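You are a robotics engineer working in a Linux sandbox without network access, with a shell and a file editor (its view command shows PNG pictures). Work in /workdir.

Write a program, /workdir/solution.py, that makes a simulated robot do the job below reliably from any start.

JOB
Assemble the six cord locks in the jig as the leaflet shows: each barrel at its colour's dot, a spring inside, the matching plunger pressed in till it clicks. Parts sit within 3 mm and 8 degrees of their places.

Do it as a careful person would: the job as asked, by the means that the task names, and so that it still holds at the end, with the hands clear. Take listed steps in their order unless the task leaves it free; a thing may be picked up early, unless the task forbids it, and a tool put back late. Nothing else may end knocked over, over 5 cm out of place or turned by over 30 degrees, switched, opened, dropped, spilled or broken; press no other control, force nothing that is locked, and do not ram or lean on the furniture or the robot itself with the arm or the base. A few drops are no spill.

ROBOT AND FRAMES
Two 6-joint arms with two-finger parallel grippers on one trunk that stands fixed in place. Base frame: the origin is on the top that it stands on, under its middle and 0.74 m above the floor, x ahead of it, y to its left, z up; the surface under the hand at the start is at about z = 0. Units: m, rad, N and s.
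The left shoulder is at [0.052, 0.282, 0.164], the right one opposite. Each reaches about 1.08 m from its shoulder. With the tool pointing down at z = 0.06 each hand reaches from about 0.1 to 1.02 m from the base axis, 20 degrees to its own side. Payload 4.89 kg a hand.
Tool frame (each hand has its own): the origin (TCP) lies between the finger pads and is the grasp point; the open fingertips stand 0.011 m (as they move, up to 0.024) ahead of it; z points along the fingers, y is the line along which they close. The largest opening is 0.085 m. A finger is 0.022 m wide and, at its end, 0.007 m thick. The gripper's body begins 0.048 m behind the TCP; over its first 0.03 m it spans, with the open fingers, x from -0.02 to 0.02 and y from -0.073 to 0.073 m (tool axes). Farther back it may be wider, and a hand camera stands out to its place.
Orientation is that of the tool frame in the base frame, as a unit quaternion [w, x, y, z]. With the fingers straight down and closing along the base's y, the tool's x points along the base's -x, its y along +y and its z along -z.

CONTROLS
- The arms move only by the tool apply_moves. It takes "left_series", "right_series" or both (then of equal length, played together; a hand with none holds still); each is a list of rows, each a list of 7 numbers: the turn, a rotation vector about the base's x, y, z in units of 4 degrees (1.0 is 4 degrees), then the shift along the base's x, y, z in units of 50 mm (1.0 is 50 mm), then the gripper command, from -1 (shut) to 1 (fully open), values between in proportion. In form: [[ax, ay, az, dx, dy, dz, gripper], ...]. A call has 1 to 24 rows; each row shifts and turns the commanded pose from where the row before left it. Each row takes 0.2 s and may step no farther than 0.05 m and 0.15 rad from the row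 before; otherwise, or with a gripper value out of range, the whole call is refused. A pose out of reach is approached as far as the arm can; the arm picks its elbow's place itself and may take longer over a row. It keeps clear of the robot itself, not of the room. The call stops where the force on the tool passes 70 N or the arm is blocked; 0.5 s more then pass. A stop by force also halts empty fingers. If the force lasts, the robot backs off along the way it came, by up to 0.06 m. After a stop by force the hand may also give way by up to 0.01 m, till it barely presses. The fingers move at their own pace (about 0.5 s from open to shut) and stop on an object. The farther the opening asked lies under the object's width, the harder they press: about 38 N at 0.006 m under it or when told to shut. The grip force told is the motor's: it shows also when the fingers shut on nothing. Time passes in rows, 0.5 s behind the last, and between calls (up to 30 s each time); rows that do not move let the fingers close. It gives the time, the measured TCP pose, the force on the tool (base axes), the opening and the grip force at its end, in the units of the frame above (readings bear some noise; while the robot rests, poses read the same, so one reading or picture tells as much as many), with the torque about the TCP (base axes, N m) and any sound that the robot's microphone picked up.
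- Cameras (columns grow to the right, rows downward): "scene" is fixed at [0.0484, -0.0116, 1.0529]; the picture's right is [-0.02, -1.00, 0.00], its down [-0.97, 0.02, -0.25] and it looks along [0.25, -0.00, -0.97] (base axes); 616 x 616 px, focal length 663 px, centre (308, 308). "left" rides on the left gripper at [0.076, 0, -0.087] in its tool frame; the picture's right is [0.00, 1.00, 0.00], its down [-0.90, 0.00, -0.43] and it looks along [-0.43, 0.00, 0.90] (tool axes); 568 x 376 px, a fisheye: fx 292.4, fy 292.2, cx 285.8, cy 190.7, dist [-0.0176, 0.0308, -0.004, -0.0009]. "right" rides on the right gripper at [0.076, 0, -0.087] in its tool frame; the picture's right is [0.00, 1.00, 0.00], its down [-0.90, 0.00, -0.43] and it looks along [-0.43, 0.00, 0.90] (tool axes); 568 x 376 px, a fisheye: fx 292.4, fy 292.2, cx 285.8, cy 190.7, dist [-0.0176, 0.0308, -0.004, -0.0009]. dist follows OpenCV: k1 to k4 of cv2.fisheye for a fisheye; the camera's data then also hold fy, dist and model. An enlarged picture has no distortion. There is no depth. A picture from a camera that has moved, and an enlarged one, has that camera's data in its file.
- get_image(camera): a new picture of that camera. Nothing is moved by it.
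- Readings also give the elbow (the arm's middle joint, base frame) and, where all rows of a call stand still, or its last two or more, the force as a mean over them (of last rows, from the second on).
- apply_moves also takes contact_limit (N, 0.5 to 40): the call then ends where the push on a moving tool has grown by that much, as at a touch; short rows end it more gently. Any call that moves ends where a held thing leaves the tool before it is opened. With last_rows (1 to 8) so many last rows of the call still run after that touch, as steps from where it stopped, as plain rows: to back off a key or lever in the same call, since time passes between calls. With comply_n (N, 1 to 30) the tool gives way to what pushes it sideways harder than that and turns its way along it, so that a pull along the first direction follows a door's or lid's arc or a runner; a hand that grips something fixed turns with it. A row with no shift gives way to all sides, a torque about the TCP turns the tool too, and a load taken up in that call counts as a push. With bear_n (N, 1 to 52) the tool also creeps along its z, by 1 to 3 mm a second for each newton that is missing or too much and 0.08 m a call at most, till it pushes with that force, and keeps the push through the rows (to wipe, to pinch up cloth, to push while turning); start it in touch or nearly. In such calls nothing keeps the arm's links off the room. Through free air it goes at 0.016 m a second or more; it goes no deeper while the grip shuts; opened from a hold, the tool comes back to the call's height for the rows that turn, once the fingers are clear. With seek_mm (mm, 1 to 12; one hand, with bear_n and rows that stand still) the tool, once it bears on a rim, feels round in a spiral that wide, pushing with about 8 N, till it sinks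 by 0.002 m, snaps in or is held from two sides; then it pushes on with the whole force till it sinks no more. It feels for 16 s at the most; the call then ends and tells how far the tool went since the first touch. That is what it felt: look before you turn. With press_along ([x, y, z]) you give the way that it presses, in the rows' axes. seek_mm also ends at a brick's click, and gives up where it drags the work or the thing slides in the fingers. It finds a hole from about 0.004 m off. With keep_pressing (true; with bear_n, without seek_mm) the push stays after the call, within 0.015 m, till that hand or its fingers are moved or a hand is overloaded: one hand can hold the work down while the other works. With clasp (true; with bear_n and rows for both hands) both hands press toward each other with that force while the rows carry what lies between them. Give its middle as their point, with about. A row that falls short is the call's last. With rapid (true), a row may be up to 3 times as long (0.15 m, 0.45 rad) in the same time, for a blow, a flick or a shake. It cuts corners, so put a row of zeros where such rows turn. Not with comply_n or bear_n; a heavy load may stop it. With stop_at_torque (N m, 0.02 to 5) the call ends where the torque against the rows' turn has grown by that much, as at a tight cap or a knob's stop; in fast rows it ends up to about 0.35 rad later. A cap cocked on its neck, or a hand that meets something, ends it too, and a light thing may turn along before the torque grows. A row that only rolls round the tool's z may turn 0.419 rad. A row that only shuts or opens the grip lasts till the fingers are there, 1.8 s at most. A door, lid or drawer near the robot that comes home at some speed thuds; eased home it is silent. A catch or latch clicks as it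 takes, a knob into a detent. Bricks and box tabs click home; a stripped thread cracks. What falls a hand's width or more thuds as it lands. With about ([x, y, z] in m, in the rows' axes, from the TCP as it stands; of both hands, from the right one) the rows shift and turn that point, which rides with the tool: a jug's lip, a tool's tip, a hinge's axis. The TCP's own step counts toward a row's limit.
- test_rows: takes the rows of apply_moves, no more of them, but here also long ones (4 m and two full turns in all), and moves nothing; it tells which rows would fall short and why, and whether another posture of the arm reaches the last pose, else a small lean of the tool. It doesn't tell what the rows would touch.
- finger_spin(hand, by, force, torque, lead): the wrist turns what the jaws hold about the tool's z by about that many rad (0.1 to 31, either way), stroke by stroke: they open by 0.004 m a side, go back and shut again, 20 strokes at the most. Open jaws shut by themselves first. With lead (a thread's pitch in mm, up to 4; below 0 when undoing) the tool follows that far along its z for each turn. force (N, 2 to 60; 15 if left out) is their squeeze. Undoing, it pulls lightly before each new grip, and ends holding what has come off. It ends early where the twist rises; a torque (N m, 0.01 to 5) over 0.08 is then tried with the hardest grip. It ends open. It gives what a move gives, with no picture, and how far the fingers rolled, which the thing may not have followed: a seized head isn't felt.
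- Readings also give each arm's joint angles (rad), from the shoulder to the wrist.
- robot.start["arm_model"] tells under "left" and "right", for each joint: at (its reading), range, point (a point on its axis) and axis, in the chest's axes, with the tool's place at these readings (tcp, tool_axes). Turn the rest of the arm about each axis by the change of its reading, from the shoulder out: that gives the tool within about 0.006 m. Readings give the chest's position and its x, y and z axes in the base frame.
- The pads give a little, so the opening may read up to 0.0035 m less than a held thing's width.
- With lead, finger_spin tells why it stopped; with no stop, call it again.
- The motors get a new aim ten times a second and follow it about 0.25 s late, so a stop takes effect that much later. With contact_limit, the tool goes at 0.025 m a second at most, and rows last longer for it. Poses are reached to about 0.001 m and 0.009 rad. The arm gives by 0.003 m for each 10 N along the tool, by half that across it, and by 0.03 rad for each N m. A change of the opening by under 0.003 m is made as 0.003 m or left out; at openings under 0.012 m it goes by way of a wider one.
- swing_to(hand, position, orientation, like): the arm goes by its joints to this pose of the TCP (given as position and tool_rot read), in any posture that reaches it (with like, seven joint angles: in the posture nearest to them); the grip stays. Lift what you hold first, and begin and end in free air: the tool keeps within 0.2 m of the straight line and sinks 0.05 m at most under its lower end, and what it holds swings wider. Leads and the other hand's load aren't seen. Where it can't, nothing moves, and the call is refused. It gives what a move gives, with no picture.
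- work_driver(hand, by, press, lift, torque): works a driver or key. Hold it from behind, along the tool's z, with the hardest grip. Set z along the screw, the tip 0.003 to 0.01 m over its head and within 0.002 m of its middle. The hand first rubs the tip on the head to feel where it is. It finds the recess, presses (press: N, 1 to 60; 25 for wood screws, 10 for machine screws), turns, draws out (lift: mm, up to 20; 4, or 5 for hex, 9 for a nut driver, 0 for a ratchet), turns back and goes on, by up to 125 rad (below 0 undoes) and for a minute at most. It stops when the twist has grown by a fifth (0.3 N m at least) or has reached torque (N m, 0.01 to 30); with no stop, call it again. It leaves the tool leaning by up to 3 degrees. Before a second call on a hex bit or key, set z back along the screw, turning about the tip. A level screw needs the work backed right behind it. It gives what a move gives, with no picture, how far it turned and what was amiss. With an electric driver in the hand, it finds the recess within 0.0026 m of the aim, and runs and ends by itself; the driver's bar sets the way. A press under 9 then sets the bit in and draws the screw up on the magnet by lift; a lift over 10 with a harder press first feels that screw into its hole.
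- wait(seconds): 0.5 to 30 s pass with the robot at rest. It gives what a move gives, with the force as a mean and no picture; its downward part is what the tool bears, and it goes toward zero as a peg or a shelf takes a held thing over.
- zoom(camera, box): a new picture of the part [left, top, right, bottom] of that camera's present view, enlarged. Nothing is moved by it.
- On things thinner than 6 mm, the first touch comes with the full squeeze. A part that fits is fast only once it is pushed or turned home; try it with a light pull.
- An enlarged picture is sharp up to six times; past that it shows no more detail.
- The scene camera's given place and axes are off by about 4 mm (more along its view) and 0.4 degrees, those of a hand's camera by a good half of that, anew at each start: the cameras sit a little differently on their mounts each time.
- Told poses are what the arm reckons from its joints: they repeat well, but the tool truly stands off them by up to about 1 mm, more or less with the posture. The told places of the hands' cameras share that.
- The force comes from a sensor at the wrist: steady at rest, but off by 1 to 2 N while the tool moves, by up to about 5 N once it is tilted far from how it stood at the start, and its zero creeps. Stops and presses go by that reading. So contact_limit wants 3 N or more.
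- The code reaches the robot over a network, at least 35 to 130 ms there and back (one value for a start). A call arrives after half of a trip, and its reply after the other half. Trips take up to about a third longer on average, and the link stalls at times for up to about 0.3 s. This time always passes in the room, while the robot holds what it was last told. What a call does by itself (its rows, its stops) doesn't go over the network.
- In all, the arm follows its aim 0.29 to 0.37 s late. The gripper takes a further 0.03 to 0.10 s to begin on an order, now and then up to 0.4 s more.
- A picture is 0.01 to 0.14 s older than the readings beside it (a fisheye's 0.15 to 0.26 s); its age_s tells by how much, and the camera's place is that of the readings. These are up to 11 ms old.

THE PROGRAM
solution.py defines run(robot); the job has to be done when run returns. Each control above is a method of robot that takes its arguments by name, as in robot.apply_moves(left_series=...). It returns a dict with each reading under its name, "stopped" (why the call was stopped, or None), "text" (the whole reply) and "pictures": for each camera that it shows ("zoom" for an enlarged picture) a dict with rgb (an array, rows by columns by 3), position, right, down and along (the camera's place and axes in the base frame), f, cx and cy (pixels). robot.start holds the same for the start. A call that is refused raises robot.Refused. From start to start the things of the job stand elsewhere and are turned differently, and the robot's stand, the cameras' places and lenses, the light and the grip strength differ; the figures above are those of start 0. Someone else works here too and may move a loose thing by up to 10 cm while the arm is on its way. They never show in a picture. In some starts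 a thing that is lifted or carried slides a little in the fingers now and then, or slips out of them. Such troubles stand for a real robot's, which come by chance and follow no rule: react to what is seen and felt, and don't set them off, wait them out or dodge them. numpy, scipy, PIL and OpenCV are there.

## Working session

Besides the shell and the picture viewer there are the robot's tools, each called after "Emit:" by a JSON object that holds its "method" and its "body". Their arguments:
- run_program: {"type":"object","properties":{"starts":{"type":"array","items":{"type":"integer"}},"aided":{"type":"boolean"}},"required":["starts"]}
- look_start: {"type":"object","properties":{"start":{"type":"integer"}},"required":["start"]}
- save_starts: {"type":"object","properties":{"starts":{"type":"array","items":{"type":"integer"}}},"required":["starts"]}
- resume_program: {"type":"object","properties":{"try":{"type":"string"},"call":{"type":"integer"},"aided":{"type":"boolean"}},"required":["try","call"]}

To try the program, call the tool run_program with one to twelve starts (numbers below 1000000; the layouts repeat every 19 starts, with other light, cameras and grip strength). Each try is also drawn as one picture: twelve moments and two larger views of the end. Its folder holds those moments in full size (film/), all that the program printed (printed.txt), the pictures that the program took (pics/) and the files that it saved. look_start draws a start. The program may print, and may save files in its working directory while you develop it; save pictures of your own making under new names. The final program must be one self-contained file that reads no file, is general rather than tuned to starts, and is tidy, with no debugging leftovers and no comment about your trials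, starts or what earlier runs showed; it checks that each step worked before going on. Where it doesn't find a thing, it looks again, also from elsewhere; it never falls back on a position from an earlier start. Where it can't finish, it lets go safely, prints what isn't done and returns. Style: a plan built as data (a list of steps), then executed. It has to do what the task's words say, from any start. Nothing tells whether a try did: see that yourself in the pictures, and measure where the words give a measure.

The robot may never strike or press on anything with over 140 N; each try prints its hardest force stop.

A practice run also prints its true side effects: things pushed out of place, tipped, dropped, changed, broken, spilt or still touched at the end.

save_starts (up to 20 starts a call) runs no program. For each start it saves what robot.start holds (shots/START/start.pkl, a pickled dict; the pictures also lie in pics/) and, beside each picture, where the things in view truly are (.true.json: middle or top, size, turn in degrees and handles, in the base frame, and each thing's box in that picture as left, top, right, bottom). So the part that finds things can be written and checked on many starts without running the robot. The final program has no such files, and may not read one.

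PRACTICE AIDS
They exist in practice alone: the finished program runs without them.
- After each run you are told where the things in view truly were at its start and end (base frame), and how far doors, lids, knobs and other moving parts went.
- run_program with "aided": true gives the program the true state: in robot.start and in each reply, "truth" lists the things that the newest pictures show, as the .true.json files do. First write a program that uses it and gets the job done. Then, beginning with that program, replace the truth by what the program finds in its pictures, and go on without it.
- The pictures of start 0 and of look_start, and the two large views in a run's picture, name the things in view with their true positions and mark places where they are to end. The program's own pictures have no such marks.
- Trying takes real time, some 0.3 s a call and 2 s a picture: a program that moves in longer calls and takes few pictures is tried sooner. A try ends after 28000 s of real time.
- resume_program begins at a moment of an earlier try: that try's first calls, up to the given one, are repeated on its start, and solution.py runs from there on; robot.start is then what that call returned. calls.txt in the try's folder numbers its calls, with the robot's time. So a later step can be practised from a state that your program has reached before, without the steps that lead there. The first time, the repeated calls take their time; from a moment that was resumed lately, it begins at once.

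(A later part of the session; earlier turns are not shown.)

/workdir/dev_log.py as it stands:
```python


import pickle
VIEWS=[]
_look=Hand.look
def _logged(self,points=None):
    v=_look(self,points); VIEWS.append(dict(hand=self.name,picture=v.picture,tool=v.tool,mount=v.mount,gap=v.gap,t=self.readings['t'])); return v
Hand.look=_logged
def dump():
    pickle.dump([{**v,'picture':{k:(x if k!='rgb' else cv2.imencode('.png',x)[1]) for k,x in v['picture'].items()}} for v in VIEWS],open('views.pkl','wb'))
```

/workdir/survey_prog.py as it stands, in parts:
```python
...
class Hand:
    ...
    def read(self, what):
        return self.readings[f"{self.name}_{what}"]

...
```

```bash
cd /workdir && ls && wc -l src/*.py
```

```text
ba.py
ba15.npy
ba2.py
dev_log.py
explib.py
fing.py
geo.py
grid.py
lst.py
mont.py
parts.py
pics
runs
shots
solution.py
src
start0
survey_prog.py
t1.py
t2.py
t3.py
v
  119 src/a_core.py
   95 src/b_body.py
   70 src/c_camera.py
  120 src/d_motion.py
  404 total
```

```bash
cd /workdir && cat src/a_core.py src/b_body.py
```

```text
"""Assembles six cord locks in their jig: barrels, then springs, then plungers.

The hand cameras survey the table.  Each part is then looked at closely, gripped
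in a way that suits both its place and its seat, measured in the fingers, set in
by feel and checked.  Units are m, rad and N; poses are 4x4 matrices.
"""
from dataclasses import dataclass, field

import cv2
import numpy as np
from scipy.ndimage import map_coordinates
from scipy.spatial.transform import Rotation

MM = 1e-3
DEG = np.pi / 180
X, Y, Z = np.eye(3)


class Trouble(Exception):
    """A step went wrong in a way that a new attempt may mend."""


# ---------------------------------------------------------------- geometry

def turn(vector):
    return Rotation.from_rotvec(vector).as_matrix()


def rotvec(matrix):
    return Rotation.from_matrix(matrix).as_rotvec()


def pose(place=(0, 0, 0), axes=None):
    out = np.eye(4)
    out[:3, 3] = place
    if axes is not None:
        out[:3, :3] = axes
    return out


def inverse(T):
    return pose(-T[:3, :3].T @ T[:3, 3], T[:3, :3].T)


def carry(T, points):
    return np.asarray(points) @ T[:3, :3].T + T[:3, 3]


def shifted(T, step):
    return pose(T[:3, 3] + step, T[:3, :3])


def unit(v):
    return v / (np.linalg.norm(v, axis=-1, keepdims=True) + 1e-12)


def cross(a, b):
    return np.array([a[1] * b[2] - a[2] * b[1], a[2] * b[0] - a[0] * b[2], a[0] * b[1] - a[1] * b[0]])


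def wrap(angle):
    return (angle + np.pi) % (2 * np.pi) - np.pi


def heading(v):
    return np.arctan2(v[1], v[0])


def apart(a, b):
    """Distance of two places as seen from above."""
    return float(np.hypot(a[0] - b[0], a[1] - b[1]))


def tool_axes(yaw, lean=0.0):
    """Fingers down, camera toward -x at yaw 0.  A positive lean raises the camera's side."""
    return turn(Z * yaw) @ turn(Y * lean) @ np.diag([-1.0, 1.0, -1.0])


@dataclass
class Box:
    """An obstacle: a box with rounded edges."""
    frame: np.ndarray
    half: tuple
    radius: float = 0.0

    def distance(self, points):
        q = np.abs((points - self.frame[:3, 3]) @ self.frame[:3, :3]) - self.half + self.radius
        return np.linalg.norm(np.maximum(q, 0), axis=-1) + np.minimum(q.max(-1), 0) - self.radius

    def corners(self):
        signs = np.array([[x, y, z] for x in (-1, 1) for y in (-1, 1) for z in (-1, 1)])
        return carry(self.frame, signs * self.half)


def capsule(a, b, radius):
    a, b = np.asarray(a, float), np.asarray(b, float)
    z = unit(b - a)
    x = unit(cross(z, X if abs(z[0]) < 0.9 else Y))
    return Box(pose((a + b) / 2, np.c_[x, cross(z, x), z]), (radius, radius, np.linalg.norm(b - a) / 2 + radius), radius)


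def clearance(balls, boxes, far=0.05):
    """The least gap between balls (rows of x, y, z, radius) and boxes, capped at far."""
    middle = balls[:, :3].mean(0)
    spread = np.max(np.linalg.norm(balls[:, :3] - middle, axis=1) + balls[:, 3])
    least = far
    for box in boxes:
        if box.distance(middle) - spread < least:
            least = min(least, float(np.min(box.distance(balls[:, :3]) - balls[:, 3])))
    return least


def balls_along(a, b, radius, spacing):
    count = max(2, int(np.ceil(np.linalg.norm(np.subtract(b, a)) / spacing)) + 1)
    return np.c_[np.linspace(a, b, count), np.full(count, radius)]


def carry_balls(T, balls):
    return np.c_[carry(T, balls[:, :3]), balls[:, 3]]


# ---------------------------------------------------------------- the robot's shape

SIDE = {"left": 1, "right": -1}
OTHER = {"left": "right", "right": "left"}
FULL_GAP = 0.085
PAD_HALF, PAD_LENGTH, PAD_THICK, PAD_CORNER = 0.011, 0.03735, 0.0066, 0.0048
UPPER_ARM, FOREARM, ARM_OFFSET, WRIST_LINK, TOOL_LENGTH, SHOULDER_Z = 0.425, 0.392, 0.134, 0.1, 0.242, 0.163
JOINT_RANGE = np.array([[-2.96, 2.96], [-1.65, 1.95], [0.04, 2.86], [-1.15, 4.76], [0.0, 2.96], [-3.05, 3.05]])
MAST = [Box(pose((0, 0, 0.02)), (0.05, 0.05, 0.06), 0.04),
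        Box(pose((-0.025, 0, 0.089)), (0.095, 0.026, 0.011)),
        capsule((0, 0, 0.1), (-0.165, 0, 0.85), 0.02),
        Box(pose((-0.12, 0, 0.88)), (0.08, 0.07, 0.07), 0.02)]


def tip(gap):
    """How far the fingertips stand ahead of the TCP at this opening."""
    return np.sqrt(0.0575 ** 2 - (gap / 2 - 0.0057) ** 2) - 0.0331


def pad_outline(gap):
    """The corners of a pad's face as (x, z) in the tool frame."""
    arc = np.linspace(0, np.pi / 2, 6)
    corner = np.c_[PAD_HALF - PAD_CORNER * (1 - np.cos(arc)), tip(gap) - PAD_CORNER * (1 - np.sin(arc))]
    root = tip(gap) - PAD_LENGTH
    return np.vstack([[[PAD_HALF, root]], corner, corner[::-1] * [-1, 1], [[-PAD_HALF, root]]])


def hand_balls(gap):
    """The gripper and its camera as balls in the tool frame."""
    y, end, outline = gap / 2, tip(gap), pad_outline(gap)
    finger = [balls_along((a[0], face, a[1]), (b[0], face, b[1]), 0, 0.005)
              for a, b in zip(outline, outline[1:]) for face in (y, y + PAD_THICK)]
    for x in (-0.0045, 0.0045):
        finger.append(balls_along((x, y + 0.0095, end - 0.007), (x, y + 0.0095, end - 0.04), 0.0035, 0.005))
    for x in (-0.013, 0, 0.013):
        finger.append(balls_along((x, y + 0.007, end - 0.044), (x, 0.013, -0.064), 0.0075, 0.01))
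    for x in (-0.008, 0.008):
        finger.append(balls_along((x, y + 0.025, end - 0.05), (x, 0.056 + 0.09 * gap, -0.076 - 0.2 * gap), 0.008, 0.01))
    finger = np.vstack(finger)
    body = [balls_along((0, -0.022, -0.068), (0, 0.022, -0.068), 0.022, 0.015),
            balls_along((0, 0, -0.11), (0, 0, -0.15), 0.043, 0.02),
            balls_along((0.082, -0.006, -0.099), (0.082, 0.006, -0.099), 0.019, 0.012),
            balls_along((0.04, 0, -0.12), (0.07, 0, -0.105), 0.009, 0.01),
            balls_along((-0.044, 0, -0.092), (-0.044, 0, -0.11), 0.021, 0.01)]
    return np.vstack([finger, finger * [1, -1, 1, 1], *body])


def arm_base(name):
    return np.array([0.06, 0.42 * SIDE[name], 0])


def arm_posture(name, T):
    """Joint angles and link capsules (from, to, radius) for a tool pose, or None out of reach."""
    side, base = SIDE[name], arm_base(name)
    along = T[:3, 2]
    wrist = T[:3, 3] - TOOL_LENGTH * along
    if apart(wrist, base) < ARM_OFFSET + 0.01:
        return None
    azimuth = heading(wrist - base) + side * np.arcsin(ARM_OFFSET / apart(wrist, base))
    out = np.array([np.cos(azimuth), np.sin(azimuth), 0])
    inward = -side * cross(Z, out)
    link = unit(-side * cross(along, inward))
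    hub = base + Z * SHOULDER_Z
    reach = wrist - WRIST_LINK * link - hub
    r, h = reach @ out, reach[2]
    bend = (r * r + h * h - UPPER_ARM ** 2 - FOREARM ** 2) / (2 * UPPER_ARM * FOREARM)
    if abs(bend) > 1:
        return None
    elbow = np.arccos(bend)
    lift = np.arctan2(r, h) - np.arctan2(FOREARM * np.sin(elbow), UPPER_ARM + FOREARM * bend)
    pitch = lift + elbow - np.arctan2(-link[2], link @ out)
    roll = side * np.arctan2(cross(link, T[:3, 0]) @ along, -link @ T[:3, 0])
    joints = np.array([-side * wrap(azimuth), lift, elbow, wrap(pitch - 1.8) + 1.8,
                       np.arccos(np.clip(along @ inward, -1, 1)), roll])
    knee = hub + UPPER_ARM * (np.sin(lift) * out + np.cos(lift) * Z)
    root = hub + r * out + h * Z
    links = [(base + 0.06 * Z, hub + 0.02 * Z, 0.062),
             (hub + 0.04 * inward, hub + 0.15 * inward, 0.062),
             (hub + 0.138 * inward, knee + 0.138 * inward, 0.052),
             (knee + 0.02 * inward, knee + 0.15 * inward, 0.06),
             (knee + 0.007 * inward, root + 0.007 * inward, 0.042),
             (root - 0.01 * inward, root + 0.12 * inward, 0.042),
             (root + ARM_OFFSET * inward - 0.015 * link, wrist, 0.042),
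             (wrist - 0.02 * along, wrist + 0.09 * along, 0.042)]
    return joints, links


def joint_margin(joints):
    return float(min(np.min(joints - JOINT_RANGE[:, 0]), np.min(JOINT_RANGE[:, 1] - joints)))


def link_balls(links):
    return np.vstack([balls_along(a, b, radius, 0.03) for a, b, radius in links])
```

```bash
cd /workdir && cat src/c_camera.py src/d_motion.py dev_log.py; cat survey_prog.py | tail -70
```

```text
# ---------------------------------------------------------------- cameras

CAMERA_TILT = np.arctan2(0.4305, 0.9026)
CAMERA_MOUNT = pose((0.076, 0, -0.087), turn(Y * -CAMERA_TILT) @ np.array([Y, -X, Z]).T)


class View:
    """A picture, the place of the camera that took it, and the hand that carried the camera."""

    def __init__(self, picture, tool, mount, gap):
        self.picture, self.tool, self.mount, self.gap = picture, tool, mount, gap
        self.rgb = picture["rgb"]
        self.size = np.array(self.rgb.shape[1::-1])
        self.focal = np.array([picture["f"], picture.get("fy", picture["f"])])
        self.centre = np.array([picture["cx"], picture["cy"]])
        self.warp = None
        if picture.get("model") == "fisheye":
            angle = np.linspace(0, 1.45, 146)
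            self.warp = angle, angle * np.polyval([*picture["dist"][::-1], 1], angle ** 2)
        self.frame = tool @ mount
        self.eye = self.frame[:3, 3]

    def project(self, points):
        p = (np.asarray(points) - self.eye) @ self.frame[:3, :3]
        if self.warp is None:
            return self.centre + self.focal * p[..., :2] / np.maximum(p[..., 2:], 1e-3)
        side = np.linalg.norm(p[..., :2], axis=-1, keepdims=True) + 1e-12
        return self.centre + self.focal * p[..., :2] / side * np.interp(np.arctan2(side, p[..., 2:]), *self.warp)

    def rays(self, pixels):
        p = (np.asarray(pixels, float) - self.centre) / self.focal
        ahead = np.ones_like(p[..., :1])
        if self.warp is not None:
            side = np.linalg.norm(p, axis=-1, keepdims=True) + 1e-12
            angle = np.interp(side, *self.warp[::-1])
            p, ahead = p / side * np.sin(angle), np.cos(angle)
        return unit(np.concatenate([p, ahead], -1)) @ self.frame[:3, :3].T

    def at_height(self, pixels, z):
        """Where the rays through these pixels come down to the height z."""
        rays = self.rays(pixels)
        return self.eye + rays * (z - self.eye[2]) / np.minimum(rays[..., 2:], -1e-3)

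    def scale(self, point):
        """Pixels per metre at this point."""
        across = unit(cross(self.frame[:3, 1], point - self.eye))
        return float(np.linalg.norm(self.project(point + MM * across) - self.project(point))) / MM

    def shows(self, pixels, margin=0):
        return np.all((pixels >= margin) & (pixels <= self.size - 1 - margin), axis=-1)

    def mask(self, solids, grow=0):
        """The pixels that these convex solids (arrays of corners) cover."""
        out = np.zeros(self.rgb.shape[:2], np.uint8)
        for solid in solids:
            ahead = solid[(solid - self.eye) @ self.frame[:3, 2] > 0.01]
            if len(ahead) > 2:
                hull = cv2.convexHull(np.clip(self.project(ahead), -2e4, 2e4).astype(np.float32))
                cv2.fillConvexPoly(out, np.round(hull * 8).astype(np.int32), 1, cv2.LINE_8, 3)
        if grow:
            out = cv2.dilate(out, cv2.getStructuringElement(cv2.MORPH_ELLIPSE, (2 * grow + 1,) * 2))
        return out > 0

    def sample(self, image, pixels):
        where = [pixels[..., 1], pixels[..., 0]]
        if image.ndim == 2:
            return map_coordinates(image, where, order=1, mode="nearest", output=np.float32)
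        return np.stack([self.sample(image[..., k], pixels) for k in range(image.shape[2])], -1)


# ---------------------------------------------------------------- moving the hands

ROW_SHIFT, ROW_TURN, MOST_ROWS = 0.05, 4 * DEG, 24
STRIDE, SWIVEL = 0.04, 0.14


def split_yaw(axes):
    """A tool orientation as a yaw and the tilt (a rotation vector) that is left."""
    yaw = heading(axes[:, 1]) - np.pi / 2
    return yaw, rotvec(turn(Z * -yaw) @ axes @ tool_axes(0).T)


def line(a, b, laps=0, stride=STRIDE):
    """Poses from a (left out) to b, a row apart; the yaw goes so many laps the long way round."""
    (yaw, tilt), (end_yaw, end_tilt) = split_yaw(a[:3, :3]), split_yaw(b[:3, :3])
    spin = wrap(end_yaw - yaw) + 2 * np.pi * laps
    step = b[:3, 3] - a[:3, 3]
    count = int(max(np.linalg.norm(step) / stride, np.hypot(spin, np.linalg.norm(end_tilt - tilt)) / SWIVEL)) + 1
    return [pose(a[:3, 3] + s * step, turn(Z * (yaw + s * spin)) @ turn(tilt + s * (end_tilt - tilt)) @ tool_axes(0))
            for s in np.arange(1, count + 1) / count]


class Hand:
    """One arm with its gripper and camera."""

    def __init__(self, robot, name, readings):
        self.robot, self.name, self.readings = robot, name, readings
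        self.lens = robot.start["pictures"][name]
        self.mount = CAMERA_MOUNT
        self.aim = self.pose
        self.asked = FULL_GAP
        self.rested = True

    def read(self, what):
        return self.readings[f"{self.name}_{what}"]

    @property
    def pose(self):
        w, *xyz = self.read("tool_rot")
        return pose(self.read("position"), Rotation.from_quat([*xyz, w]).as_matrix())

    @property
    def gap(self):
        return self.read("finger_gap")

    def send(self, rows, **options):
        grip = float(np.clip(2 * self.asked / FULL_GAP - 1, -1, 1))
        series = [[*map(float, row), grip] for row in rows]
        reply = self.robot.apply_moves(**{f"{self.name}_series": series}, **options)
        self.readings.update(reply)
        self.rested = False
        return reply

    def follow(self, poses, **options):
        """Goes through the poses; returns the last reply."""
        for first in range(0, len(poses), MOST_ROWS):
            rows = []
            for T in poses[first:first + MOST_ROWS]:
                rows.append([*rotvec(T[:3, :3] @ self.aim[:3, :3].T) / ROW_TURN, *(T[:3, 3] - self.aim[:3, 3]) / ROW_SHIFT])
                self.aim = T
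            reply = self.send(rows, **options)
            if reply["stopped"] or not self.is_at(self.aim):
                self.rest()
                if reply["stopped"] or not self.is_at(self.aim):
                    self.aim = self.pose
                    break
        return reply

    def is_at(self, T, slack=3 * MM):
        error = inverse(T) @ self.pose
        return np.linalg.norm(error[:3, 3]) < slack and np.linalg.norm(rotvec(error[:3, :3])) < 2 * DEG

    def move(self, T, stride=STRIDE, **options):
        return self.follow(line(self.aim, T, stride=stride), **options)

    def grip(self, gap):
        if gap != self.asked:
            self.asked = gap
            self.send([[0] * 6])

    def rest(self):
        if not self.rested:
            self.readings.update(self.robot.wait(seconds=0.5))
            self.rested = True

    def blind_view(self, tool=None):
        """What the camera would cover from this pose, without a picture taken."""
        return View(self.lens, self.pose if tool is None else tool, self.mount, self.gap)

    def look(self, points=None):
        """A picture: the whole of it, or enlarged to hold these points."""
        self.rest()
        if points is None:
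            picture = self.robot.get_image(camera=self.name)["pictures"][self.name]
        else:
            view = self.blind_view()
            pixels = view.project(points)
            half = np.clip(np.ptp(pixels, axis=0).max() / 2, view.size[0] / 12, view.size[1] / 2 - 1)
            middle = np.clip((pixels.min(0) + pixels.max(0)) / 2, half, view.size - half)
            box = [int(v) for v in (*(middle - half), *(middle + half))]
            picture = self.robot.zoom(camera=self.name, box=box)["pictures"]["zoom"]
        told = Rotation.from_matrix(np.c_[picture["right"], picture["down"], picture["along"]]).as_matrix()
        tool = pose(self.read("position"), told @ CAMERA_MOUNT[:3, :3].T)
        return View(picture, tool, self.mount, self.gap)


def viewpoint(point, yaw, slant, distance):
    """The tool pose whose camera sees the point clear of the fingers, this far off the plumb line."""
    off_axis = 13 * DEG
    axes = tool_axes(yaw, off_axis - slant)
    sight = axes @ [-np.sin(off_axis), 0, np.cos(off_axis)]
    return pose(point - distance * sight - axes @ CAMERA_MOUNT[:3, 3], axes)


def park_pose(name, inward=0.0):
    """High above the table, the shoulder turned inward by this angle."""
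    azimuth = -SIDE[name] * inward
    return pose(arm_base(name) + turn(Z * azimuth) @ [0.32, -SIDE[name] * ARM_OFFSET, 0.58], tool_axes(azimuth))


import pickle
VIEWS=[]
_look=Hand.look
def _logged(self,points=None):
    v=_look(self,points); VIEWS.append(dict(hand=self.name,picture=v.picture,tool=v.tool,mount=v.mount,gap=v.gap,t=self.readings['t'])); return v
Hand.look=_logged
def dump():
    pickle.dump([{**v,'picture':{k:(x if k!='rgb' else cv2.imencode('.png',x)[1]) for k,x in v['picture'].items()}} for v in VIEWS],open('views.pkl','wb'))
        if gap != self.asked:
            self.asked = gap
            self.send([[0] * 6])

    def rest(self):
        if not self.rested:
            self.readings.update(self.robot.wait(seconds=0.5))
            self.rested = True

    def blind_view(self, tool=None):
        """What the camera would cover from this pose, without a picture taken."""
        return View(self.lens, self.pose if tool is None else tool, self.mount, self.gap)

    def look(self, points=None):
        """A picture: the whole of it, or enlarged to hold these points."""
        self.rest()
        if points is None:
            picture = self.robot.get_image(camera=self.name)["pictures"][self.name]
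        else:
            view = self.blind_view()
            pixels = view.project(points)
            half = np.clip(np.ptp(pixels, axis=0).max() / 2, view.size[0] / 12, view.size[1] / 2 - 1)
            middle = np.clip((pixels.min(0) + pixels.max(0)) / 2, half, view.size - half)
            box = [int(v) for v in (*(middle - half), *(middle + half))]
            picture = self.robot.zoom(camera=self.name, box=box)["pictures"]["zoom"]
        told = Rotation.from_matrix(np.c_[picture["right"], picture["down"], picture["along"]]).as_matrix()
        tool = pose(self.read("position"), told @ CAMERA_MOUNT[:3, :3].T)
        return View(picture, tool, self.mount, self.gap)


def viewpoint(point, yaw, slant, distance):
    """The tool pose whose camera sees the point clear of the fingers, this far off the plumb line."""
    off_axis = 13 * DEG
    axes = tool_axes(yaw, off_axis - slant)
    sight = axes @ [-np.sin(off_axis), 0, np.cos(off_axis)]
    return pose(point - distance * sight - axes @ CAMERA_MOUNT[:3, 3], axes)


def park_pose(name, inward=0.0):
    """High above the table, the shoulder turned inward by this angle."""
    azimuth = -SIDE[name] * inward
    return pose(arm_base(name) + turn(Z * azimuth) @ [0.32, -SIDE[name] * ARM_OFFSET, 0.58], tool_axes(azimuth))


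import pickle
VIEWS=[]
_look=Hand.look
def _logged(self,points=None):
    v=_look(self,points); VIEWS.append(dict(hand=self.name,picture=v.picture,tool=v.tool,mount=v.mount,gap=v.gap,t=self.readings['t'])); return v
Hand.look=_logged
def dump():
    pickle.dump([{**v,'picture':{k:(x if k!='rgb' else cv2.imencode('.png',x)[1]) for k,x in v['picture'].items()}} for v in VIEWS],open('views.pkl','wb'))
def square(p,h): return np.array(p)+np.array([[h,h,0],[h,-h,0],[-h,h,0],[-h,-h,0]])
def run(robot):
    rd=dict(robot.start); H={n:Hand(robot,n,rd) for n in SIDE}
    def go(h,T):
        r=h.move(T)
        if not h.is_at(T): print('short',h.name,T[:3,3],r['stopped'])
    for h in H.values():
        go(h,shifted(h.pose,[0,0,0.1]))
    for n in ('left','right'): go(H[n],park_pose(n))
    for n,ys in (('right',(-0.46,-0.23,0.0)),('left',(0.42,0.21))):
        h=H[n]; h.look(); h.look(carry(h.pose,[[0,0.06,0.012],[0,-0.06,0.012]]))
        for k,y in enumerate(ys):
            for x,sl in ((0.17,-15),(0.44,12))[::1 if k%2 else -1]:
                p=np.array([x,y,0]); go(h,viewpoint(p,0,sl*DEG,0.47)); h.look(square(p,0.14))
                if x<0.3 and k==1: h.look(carry(h.pose,[[0,0.06,0.012],[0,-0.06,0.012]]))
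                pass
        go(h,park_pose(n))
    dump()
```

View /workdir/start0/pics/000_scene.png

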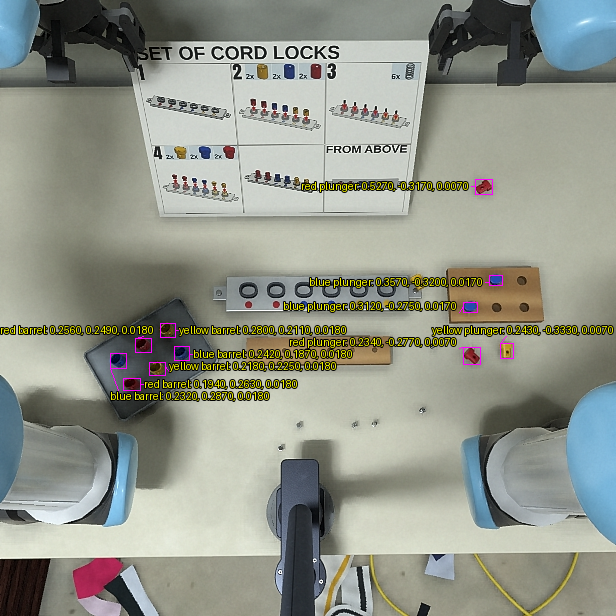

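```bash
cd /workdir && cat grid.py explib.py lst.py | head -120; cat fing.py parts.py; ls runs; ls runs/009_start22 runs/009_start22/pics | head -40; python3 - <<'E'
import json,glob
f=sorted(glob.glob('shots/0/pics/*.true.json')); print(f)
print(open(f[-1]).read()[:1500])
E
```

```text
import sys, cv2, numpy as np
# grid.py out cols files...
out=sys.argv[1]; cols=int(sys.argv[2]); fs=sys.argv[3:]
size=None
if fs[0].startswith('s='): size=int(fs[0][2:]); fs=fs[1:]
ims=[cv2.imread(f) for f in fs]
if size: ims=[cv2.resize(i,None,fx=size/i.shape[1],fy=size/i.shape[1],interpolation=cv2.INTER_AREA) for i in ims]
H=max(i.shape[0] for i in ims); W=max(i.shape[1] for i in ims)
rows=(len(ims)+cols-1)//cols
G=np.zeros((rows*H,cols*W,3),np.uint8)
for k,(i,f) in enumerate(zip(ims,fs)):
    i=i.copy(); cv2.putText(i,f.split('/')[-1][:-4],(4,14),0,0.45,(255,0,255),1)
    G[k//cols*H:k//cols*H+i.shape[0],k%cols*W:k%cols*W+i.shape[1]]=i
cv2.imwrite(out,G)
import numpy as np, cv2, time, pickle
from scipy.spatial.transform import Rotation as Rot
def qR(q): return Rot.from_quat([q[1],q[2],q[3],q[0]]).as_matrix()
DOWN=np.array([[-1.,0,0],[0,1,0],[0,0,-1]])
def ori(yaw=0,tilt=0):
    return Rot.from_euler('z',yaw,degrees=True).as_matrix()@Rot.from_euler('y',tilt,degrees=True).as_matrix()@DOWN
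class R:
    def __init__(s,robot):
        s.r=robot; s.last=robot.start; s.g={'left':1,'right':1}
    def pose(s,h): return np.array(s.last[h+'_position']),qR(s.last[h+'_tool_rot'])
    def move(s,h,p,Rm=None,g=None,step=0.045,**kw):
        p0,R0=s.pose(h)
        if Rm is None: Rm=R0
        if g is not None: s.g[h]=g
        d=np.array(p)-p0; w=Rot.from_matrix(Rm@R0.T).as_rotvec()
        n=max(1,int(np.ceil(max(np.linalg.norm(d)/step,np.linalg.norm(w)/0.14))))
        row=list(np.degrees(w)/4/n)+list(d/0.05/n)+[s.g[h]]
        while n>0:
            k=min(n,24); n-=k
            s.last=s.r.apply_moves(**{h+'_series':[row]*k},**kw)
            if s.last['stopped']: print('STOP',s.last['stopped']); break
        return s.last
LOG=[]
def shot(r,cam,box=None,tag=''):
    a=r.r.zoom(camera=cam,box=list(box)) if box is not None else r.r.get_image(camera=cam)
    p=a['pictures']['zoom' if box is not None else cam]
    LOG.append(dict(tag=tag,cam=cam,pic=p,read={k:v for k,v in r.last.items() if k not in('pictures','text')}))
    return p
def settle(r,t=0.8): r.last=r.r.wait(seconds=t); return r.last
def grip(r,h,w):
    r.g[h]=w/0.085*2-1
    r.last=r.r.apply_moves(**{h+'_series':[[0,0,0,0,0,0,r.g[h]]]}); return settle(r)
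def proj(p,X):
    d=np.array(X)-p['position']; c=np.array([d@p['right'],d@p['down'],d@p['along']])
    if p.get('model')=='fisheye':
        rr=np.hypot(c[0],c[1]); th=np.arctan2(rr,c[2]); k=p['dist']; t=th*(1+k[0]*th**2+k[1]*th**4+k[2]*th**6+k[3]*th**8)
        return np.array([p['cx']+p['f']*t*c[0]/rr,p['cy']+p['fy']*t*c[1]/rr])
    return np.array([p['cx']+p['f']*c[0]/c[2],p['cy']+p['f']*c[1]/c[2]])
def handcam(r,h):
    p,Rm=r.pose(h); c=dict(r.r.start['pictures'][h]); p0=np.array(r.r.start[h+'_position']); R0=qR(r.r.start[h+'_tool_rot'])
    D=Rm@R0.T
    c['position']=p+D@(c['position']-p0)
    for k in('right','down','along'): c[k]=D@c[k]
    return c
def zoomat(r,cam,X,half,tag=''):
    c=r.r.start['pictures']['scene'] if cam=='scene' else handcam(r,cam)
    u=proj(c,X); H,W=c['rgb'].shape[:2]
    u=np.clip(u,[half,half],[W-half,H-half])
    return shot(r,cam,[int(u[0]-half),int(u[1]-half),int(u[0]+half),int(u[1]+half)],tag)
def save(): pickle.dump(LOG,open('log.pkl','wb'))
import json
for i in range(19):
    seen={}
    for c in ['scene','left','right']:
        for t in json.load(open(f'shots/{i}/pics/000_{c}.true.json'))['things']:
            seen[(t['name'],tuple(t['centre']))]=t
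    print('start',i,len(seen))
    for kind in ['barrel','spring','plunger']:
        print('  ',kind, ' '.join(f"{k[0][0]}({k[1][0]*1000:.0f},{k[1][1]*1000:.0f},{k[1][2]*1000:.0f};{t['yaw']:.0f}"+(f"/{t['tilt']}" if t['tilt'] else '')+")" for k,t in sorted(seen.items()) if kind in k[0]))
    o=[t for k,t in seen.items() if not any(w in k[0] for w in ['barrel','spring','plunger'])]
    if o: print('   other',o)
from geo import *
L=[e for e in pickle.load(open('runs/005_start15/log.pkl','rb')) if e['tag'].startswith('fing')]
def tip(w,L=0.0575): return 0.011+np.sqrt(L**2-(w/2-0.0057)**2)-np.sqrt(L**2-(0.0426-0.0057)**2)
def pads(w,m):
    d,t,rho,ln,hx,Lk=m
    a=np.linspace(0,np.pi/2,8); z=tip(w,Lk)
    o=[(s*(hx-rho+rho*np.cos(b)),z-rho+rho*np.sin(b)) for s in(1,-1) for b in a]+[(hx,z-ln),(-hx,z-ln)]
    return [np.array([(x,s*y,zz) for x,zz in o for y in(w/2-d,w/2+t)]) for s in(1,-1)]
def cam(c,x):
    d=dict(c); d['position']=np.array([0.076,0,-0.087])+x[:3]; d['right'],d['down'],d['along']=(N@Rot.from_rotvec(x[3:6]).as_matrix()).T; return d
m0=np.array([0.001,0.0057,0.004,0.0375,0.011,0.0575]); x0=np.array([-0.0044,-0.002,0.003,0.003,0,0.002])
data=[]
for e in L[:4]:
    c=e['pic']; w=e['read']['right_finger_gap']
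    U=np.vstack(contour(-c['rgb'].astype(float).mean(2),-125))
    U=U[(U>3).all(1)&(U<564).all(1)]
    data.append((c,w,U))
x=np.r_[x0,m0]
for gate in (20,8,3,1.5,1.5):
    sel=[]
    for c,w,U in data:
        cc=cam(c,x); s=sd(cc,pads(w,x[6:]),U); P=pj(cc,pads(w,x[6:])[0]); Q=pj(cc,pads(w,x[6:])[1])
        mid=(P[:,0].mean()+Q[:,0].mean())/2; lim=np.abs(P[:,0]-mid).min()
        ok=(abs(s)<gate)&((abs(U[:,0]-mid)<abs(pj(cc,np.array([[-0.011,w/2+0.001,tip(w)-0.0375]]))[0,0]-mid))|(U[:,1]<P[:,1].min()+(20 if w>0.04 else 35)))
        sel.append(U[ok])
    def res(x):
        return np.r_[np.concatenate([sd(cam(c,x),pads(w,x[6:]),U) for (c,w,_),U in zip(data,sel)]),(x[3:6]-x0[3:])/0.002,(x[9]-0.0375)*1e5]
    s=least_squares(res,x,x_scale=1e-3,loss='soft_l1',f_scale=0.5); x=s.x
    print(np.round(x*1000,2),np.sqrt(np.mean(s.fun**2)),len(s.fun))
ims=[]
for (c,w,_),U in zip(data,sel):
    im=draw(cam(c,x),pads(w,x[6:]))
    for u in U: im[int(round(u[1])),int(round(u[0]))]=(0,0,255)
    ims.append(im)
cv2.imwrite('v/a.png',np.hstack([ims[0],ims[2]]))
print('per picture, rotation held')
for rot in ([0.0045,-0.001,0.0017],[0.012,-0.001,0.0017]):
  for (c,w,_),U in zip(data,sel):
    def res(y):
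        m=np.array([y[3],0.0066,0.0048,y[4],y[5],0.0575]); return sd(cam(c,np.r_[y[:3],rot]),pads(w,m),U)
    s=least_squares(res,[*x[:3],0,0.0375,0.011],x_scale=1e-3,loss='soft_l1',f_scale=0.5); print(w,np.round(s.x*1000,2),np.sqrt(np.mean(s.fun**2)),end='  |  ')
    def res(y):
        m=np.array([0,0.0066,0.0048,y[3],0.011,0.0575]); return sd(cam(c,np.r_[y[:3],rot]),pads(w,m),U)
    s=least_squares(res,[*x[:3],0.0375],x_scale=1e-3,loss='soft_l1',f_scale=0.5); print(np.round(s.x*1000,2),np.sqrt(np.mean(s.fun**2)))
from geo import *
L=pickle.load(open('runs/006_start15/log.pkl','rb'))
def cal(e,off=(-0.0042,-0.002,0.0044),rot=(0.0045,-0.001,0.0017)):
    c=e['pic']; h=e['cam']
    Rc=np.array([c['right'],c['down'],c['along']]).T; U,_,V=np.linalg.svd(Rc); Rc=U@V; Rt=Rc@N.T
    d=dict(c); d['position']=np.array(e['read'][h+'_position'])+Rt@(np.array([0.076,0,-0.087])+off); d['right'],d['down'],d['along']=(Rc@Rot.from_rotvec(rot).as_matrix()).T; return d
def oval(a,b,n,z,k=48):
    t=np.linspace(0,2*np.pi,k,endpoint=False); c,s=np.cos(t),np.sin(t)
    return np.c_[a*np.sign(c)*abs(c)**(2/n),b*np.sign(s)*abs(s)**(2/n),np.full(k,z)]
def plunger(m):
    a,b,n,hh,c,a2,b2,n2,c2,ln=m; t=ln/2
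    return [np.vstack([oval(a-c,b-c,n,t),oval(a,b,n,t-c),oval(a,b,n,t-hh)]),np.vstack([oval(a2,b2,n2,t-hh),oval(a2,b2,n2,-t+c2),oval(a2-c2,b2-c2,n2,-t)])]
def place(S,p): 
    R=Rot.from_euler('ZXY',p[3:6]).as_matrix(); return [s@R.T+p[:3]*1e-3 for s in S]
def score(im,col):
    f=gaussian_filter(im.astype(float),(0.7,0.7,0)); r,g,b=f[...,0],f[...,1],f[...,2]
    return {'b':(b-r)/(r+g+b+10),'r':(r-2*g+b)/(r+g+b+10)}[col], {'b':b-r,'r':r-2*g+b}[col]
def cont(im,col):
    S,Lin=score(im,col); m=(S>0.15)
    cs=contour(np.where(cv2.dilate(m.astype(np.uint8),np.ones((9,9)))>0,S,0),0.15)
    return max(cs,key=len)
if __name__=='__main__':
    ly=[cal(e) for e in L if e['tag']=='lying']; Us=[cont(c['rgb'],'b') for c in ly]
    sc=np.array([1e-3,1e-3,1,1e-3,1e-3,1e-3,1e-3,1,1e-3,1e-3])
    m=np.array([10,7.5,2.7,8,1,7.5,5.2,2.7,1,23]); p=np.array([454,-214,7,np.radians(164),np.radians(80),0])
    def res(x): return np.concatenate([sd(c,place(plunger(x[6:16]*sc),x[:6]+np.r_[x[16+2*i:18+2*i],0,0,0,0]),U[::3]) for i,(c,U) in enumerate(zip(ly,Us))]+[x[16:]*5])
    best=min((least_squares(res,np.r_[p[:3],p[3]+d,p[4:],m,np.zeros(6)],loss='soft_l1') for d in (0,np.pi/2,np.pi,-np.pi/2)),key=lambda s:s.cost)
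    x=best.x; print(np.round(x[:3],2),np.degrees(x[3:6]).round(2),np.round(x[6:],2),np.sqrt(np.mean(best.fun**2)))
    ims=[draw(c,place(plunger(x[6:16]*sc),x[:6]+np.r_[x[16+2*i:18+2*i],0,0,0,0])) for i,c in enumerate(ly)]
    rk=[cal(e) for e in L if e['tag']=='rack']; Us=[cont(c['rgb'],'r') for c in rk]
    def res(y): return np.concatenate([sd(c,place(plunger(np.r_[y[4:9],x[11:16]]*sc),np.r_[y[:4],0,0])[:1],U[::3]) for c,U in zip(rk,Us)])
    s=least_squares(res,np.r_[259,-231,17,np.radians(-98),m[:5]],loss='cauchy'); y=s.x; print(y.round(2),np.degrees(y[3]),np.median(abs(s.fun)))
    # barrel
    f=[e for e in L if e['tag']=='fing_0.085'][0]
    import io,contextlib
    with contextlib.redirect_stdout(io.StringIO()): import fing
    c=f['pic']; w=f['read']['left_finger_gap']; U=np.vstack(contour(-c['rgb'].astype(float).mean(2),-110)); U=U[(U>3).all(1)&(U<564).all(1)]
    mm=np.array([0,0.0066,0.0048,0.03735,0.011,0.0575]); z=np.zeros(3)
    for gate in (25,10,4,2):
        cc=fing.cam(c,np.r_[z,0,0,0]); d=sd(cc,fing.pads(w,mm),U); ok=(abs(d)<gate)&(U[:,1]<400)&(abs(U[:,0]-284)<225)
        s=least_squares(lambda z:sd(fing.cam(c,np.r_[z,0,0,0]),fing.pads(w,mm),U[ok]),z,x_scale=1e-3,loss='soft_l1'); z=s.x
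    print('left cam',z*1000,np.median(abs(s.fun)),ok.sum())
    br=[cal(e,z,(0,0,0)) for e in L if e['tag']=='barrel']; Us=[cont(c['rgb'],'b') for c in br]
    def barrel(m): return [np.vstack([oval(m[0]*1e-3,m[1]*1e-3,m[2],m[3]*5e-4),oval(m[0]*1e-3,m[1]*1e-3,m[2],-m[3]*5e-4+m[4]*1e-3),oval((m[0]-m[4])*1e-3,(m[1]-m[4])*1e-3,m[2],-m[3]*5e-4)])]
    def res(y): return np.concatenate([sd(c,place(barrel(y[4:]),np.r_[y[:4],0,0]),U[::3]) for c,U in zip(br,Us)])
    s=least_squares(res,np.r_[348,334,18,np.radians(-92),10,7.5,2.7,27,0.5],loss='soft_l1'); y=s.x; print(y.round(2),np.degrees(y[3]),np.median(abs(s.fun)))
    for c in br:
        c['rgb']=(255*(c['rgb']/255)**0.5).astype(np.uint8); ims.append(draw(c,place(barrel(y[4:]),np.r_[y[:4],0,0])))
    cv2.imwrite('v/a.png',cv2.resize(np.vstack([np.hstack(ims[:3]),np.hstack(ims[3:])]),None,fx=0.7,fy=0.7,interpolation=cv2.INTER_AREA))
002_start1
003_start0
004_start14
005_start15
006_start15
007_start0
008_start0
008_start1
008_start2
009_start22
009_start23
009_start24
009_start25
009_start26
009_start27
009_start28
009_start29
010_start30
010_start31
010_start32
010_start33
010_start34
010_start35
010_start36
010_start37
runs/009_start22:
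calls.txt
film
film.png
pics
printed.txt
solution.py
views.pkl

runs/009_start22/pics:
000_left.json
000_left.png
000_right.json
000_right.png
000_scene.json
000_scene.png
007_right.json
007_right.png
008_zoom.json
008_zoom.png
011_zoom.json
011_zoom.png
015_zoom.json
015_zoom.png
018_zoom.json
018_zoom.png
019_zoom.json
019_zoom.png
023_zoom.json
023_zoom.png
026_zoom.json
026_zoom.png
030_zoom.json
030_zoom.png
034_left.json
034_left.png
035_zoom.json
035_zoom.png
038_zoom.json
038_zoom.png
['shots/0/pics/000_left.true.json', 'shots/0/pics/000_right.true.json', 'shots/0/pics/000_scene.true.json']
{"time_s": 0.0, "things": [{"name": "red barrel", "centre": [0.256, 0.249, 0.018], "size": [0.02, 0.015, 0.027], "yaw": -50.0, "tilt": 0, "foot_top_z": [0.004, 0.031], "box": [135, 338, 151, 352]}, {"name": "red barrel", "centre": [0.194, 0.263, 0.018], "size": [0.02, 0.015, 0.027], "yaw": -72.0, "tilt": 0, "foot_top_z": [0.004, 0.031], "box": [123, 378, 140, 390]}, {"name": "small spring", "centre": [0.127, 0.002, 0.008], "size": [0.008, 0.008, 0.016], "yaw": 114.0, "tilt": 0, "foot_top_z": [0.0, 0.016]}, {"name": "blue barrel", "centre": [0.242, 0.187, 0.018], "size": [0.02, 0.015, 0.027], "yaw": -55.0, "tilt": 0, "foot_top_z": [0.004, 0.031], "box": [174, 346, 189, 360]}, {"name": "small spring", "centre": [0.127, -0.085, 0.008], "size": [0.008, 0.008, 0.016], "yaw": 10.0, "tilt": 0, "foot_top_z": [0.0, 0.016]}, {"name": "blue barrel", "centre": [0.232, 0.287, 0.018], "size": [0.02, 0.015, 0.027], "yaw": -38.0, "tilt": 0, "foot_top_z": [0.004, 0.031], "box": [110, 353, 126, 368]}, {"name": "small spring", "centre": [0.129, -0.116, 0.008], "size": [0.008, 0.008, 0.016], "yaw": 62.0, "tilt": 0, "foot_top_z": [0.0, 0.016]}, {"name": "yellow barrel", "centre": [0.218, 0.225, 0.018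], "size": [0.02, 0.015, 0.027], "yaw": -64.0, "tilt": 0, "foot_top_z": [0.004, 0.031], "box": [149, 362, 165, 375]}, {"name": "small spring", "centre": [0.149, -0.192, 0.008], "size": [0.008, 0.008, 0.016], "yaw": -96.0, "tilt": 0, "foot_top_z": [0.0, 0.016]}, {"name": "yellow barrel", "centre": [0.2
```

```bash
cd /workdir && python3 grid.py v/a.png 4 s=400 $(ls runs/009_start22/pics/*zoom.png runs/009_start22/pics/007_right.png| sort) && ls runs/006_start15/pics | grep png | tr '\n' ' '
```

```text
000_left.png 000_right.png 000_scene.png 047_zoom.png 050_zoom.png 055_zoom.png 059_zoom.png 062_zoom.png 066_zoom.png 072_zoom.png 082_zoom.png 089_zoom.png 097_zoom.png 104_zoom.png 111_zoom.png 118_zoom.png 125_zoom.png 131_zoom.png 138_zoom.png 145_zoom.png 148_zoom.png 152_zoom.png 155_zoom.png 
```

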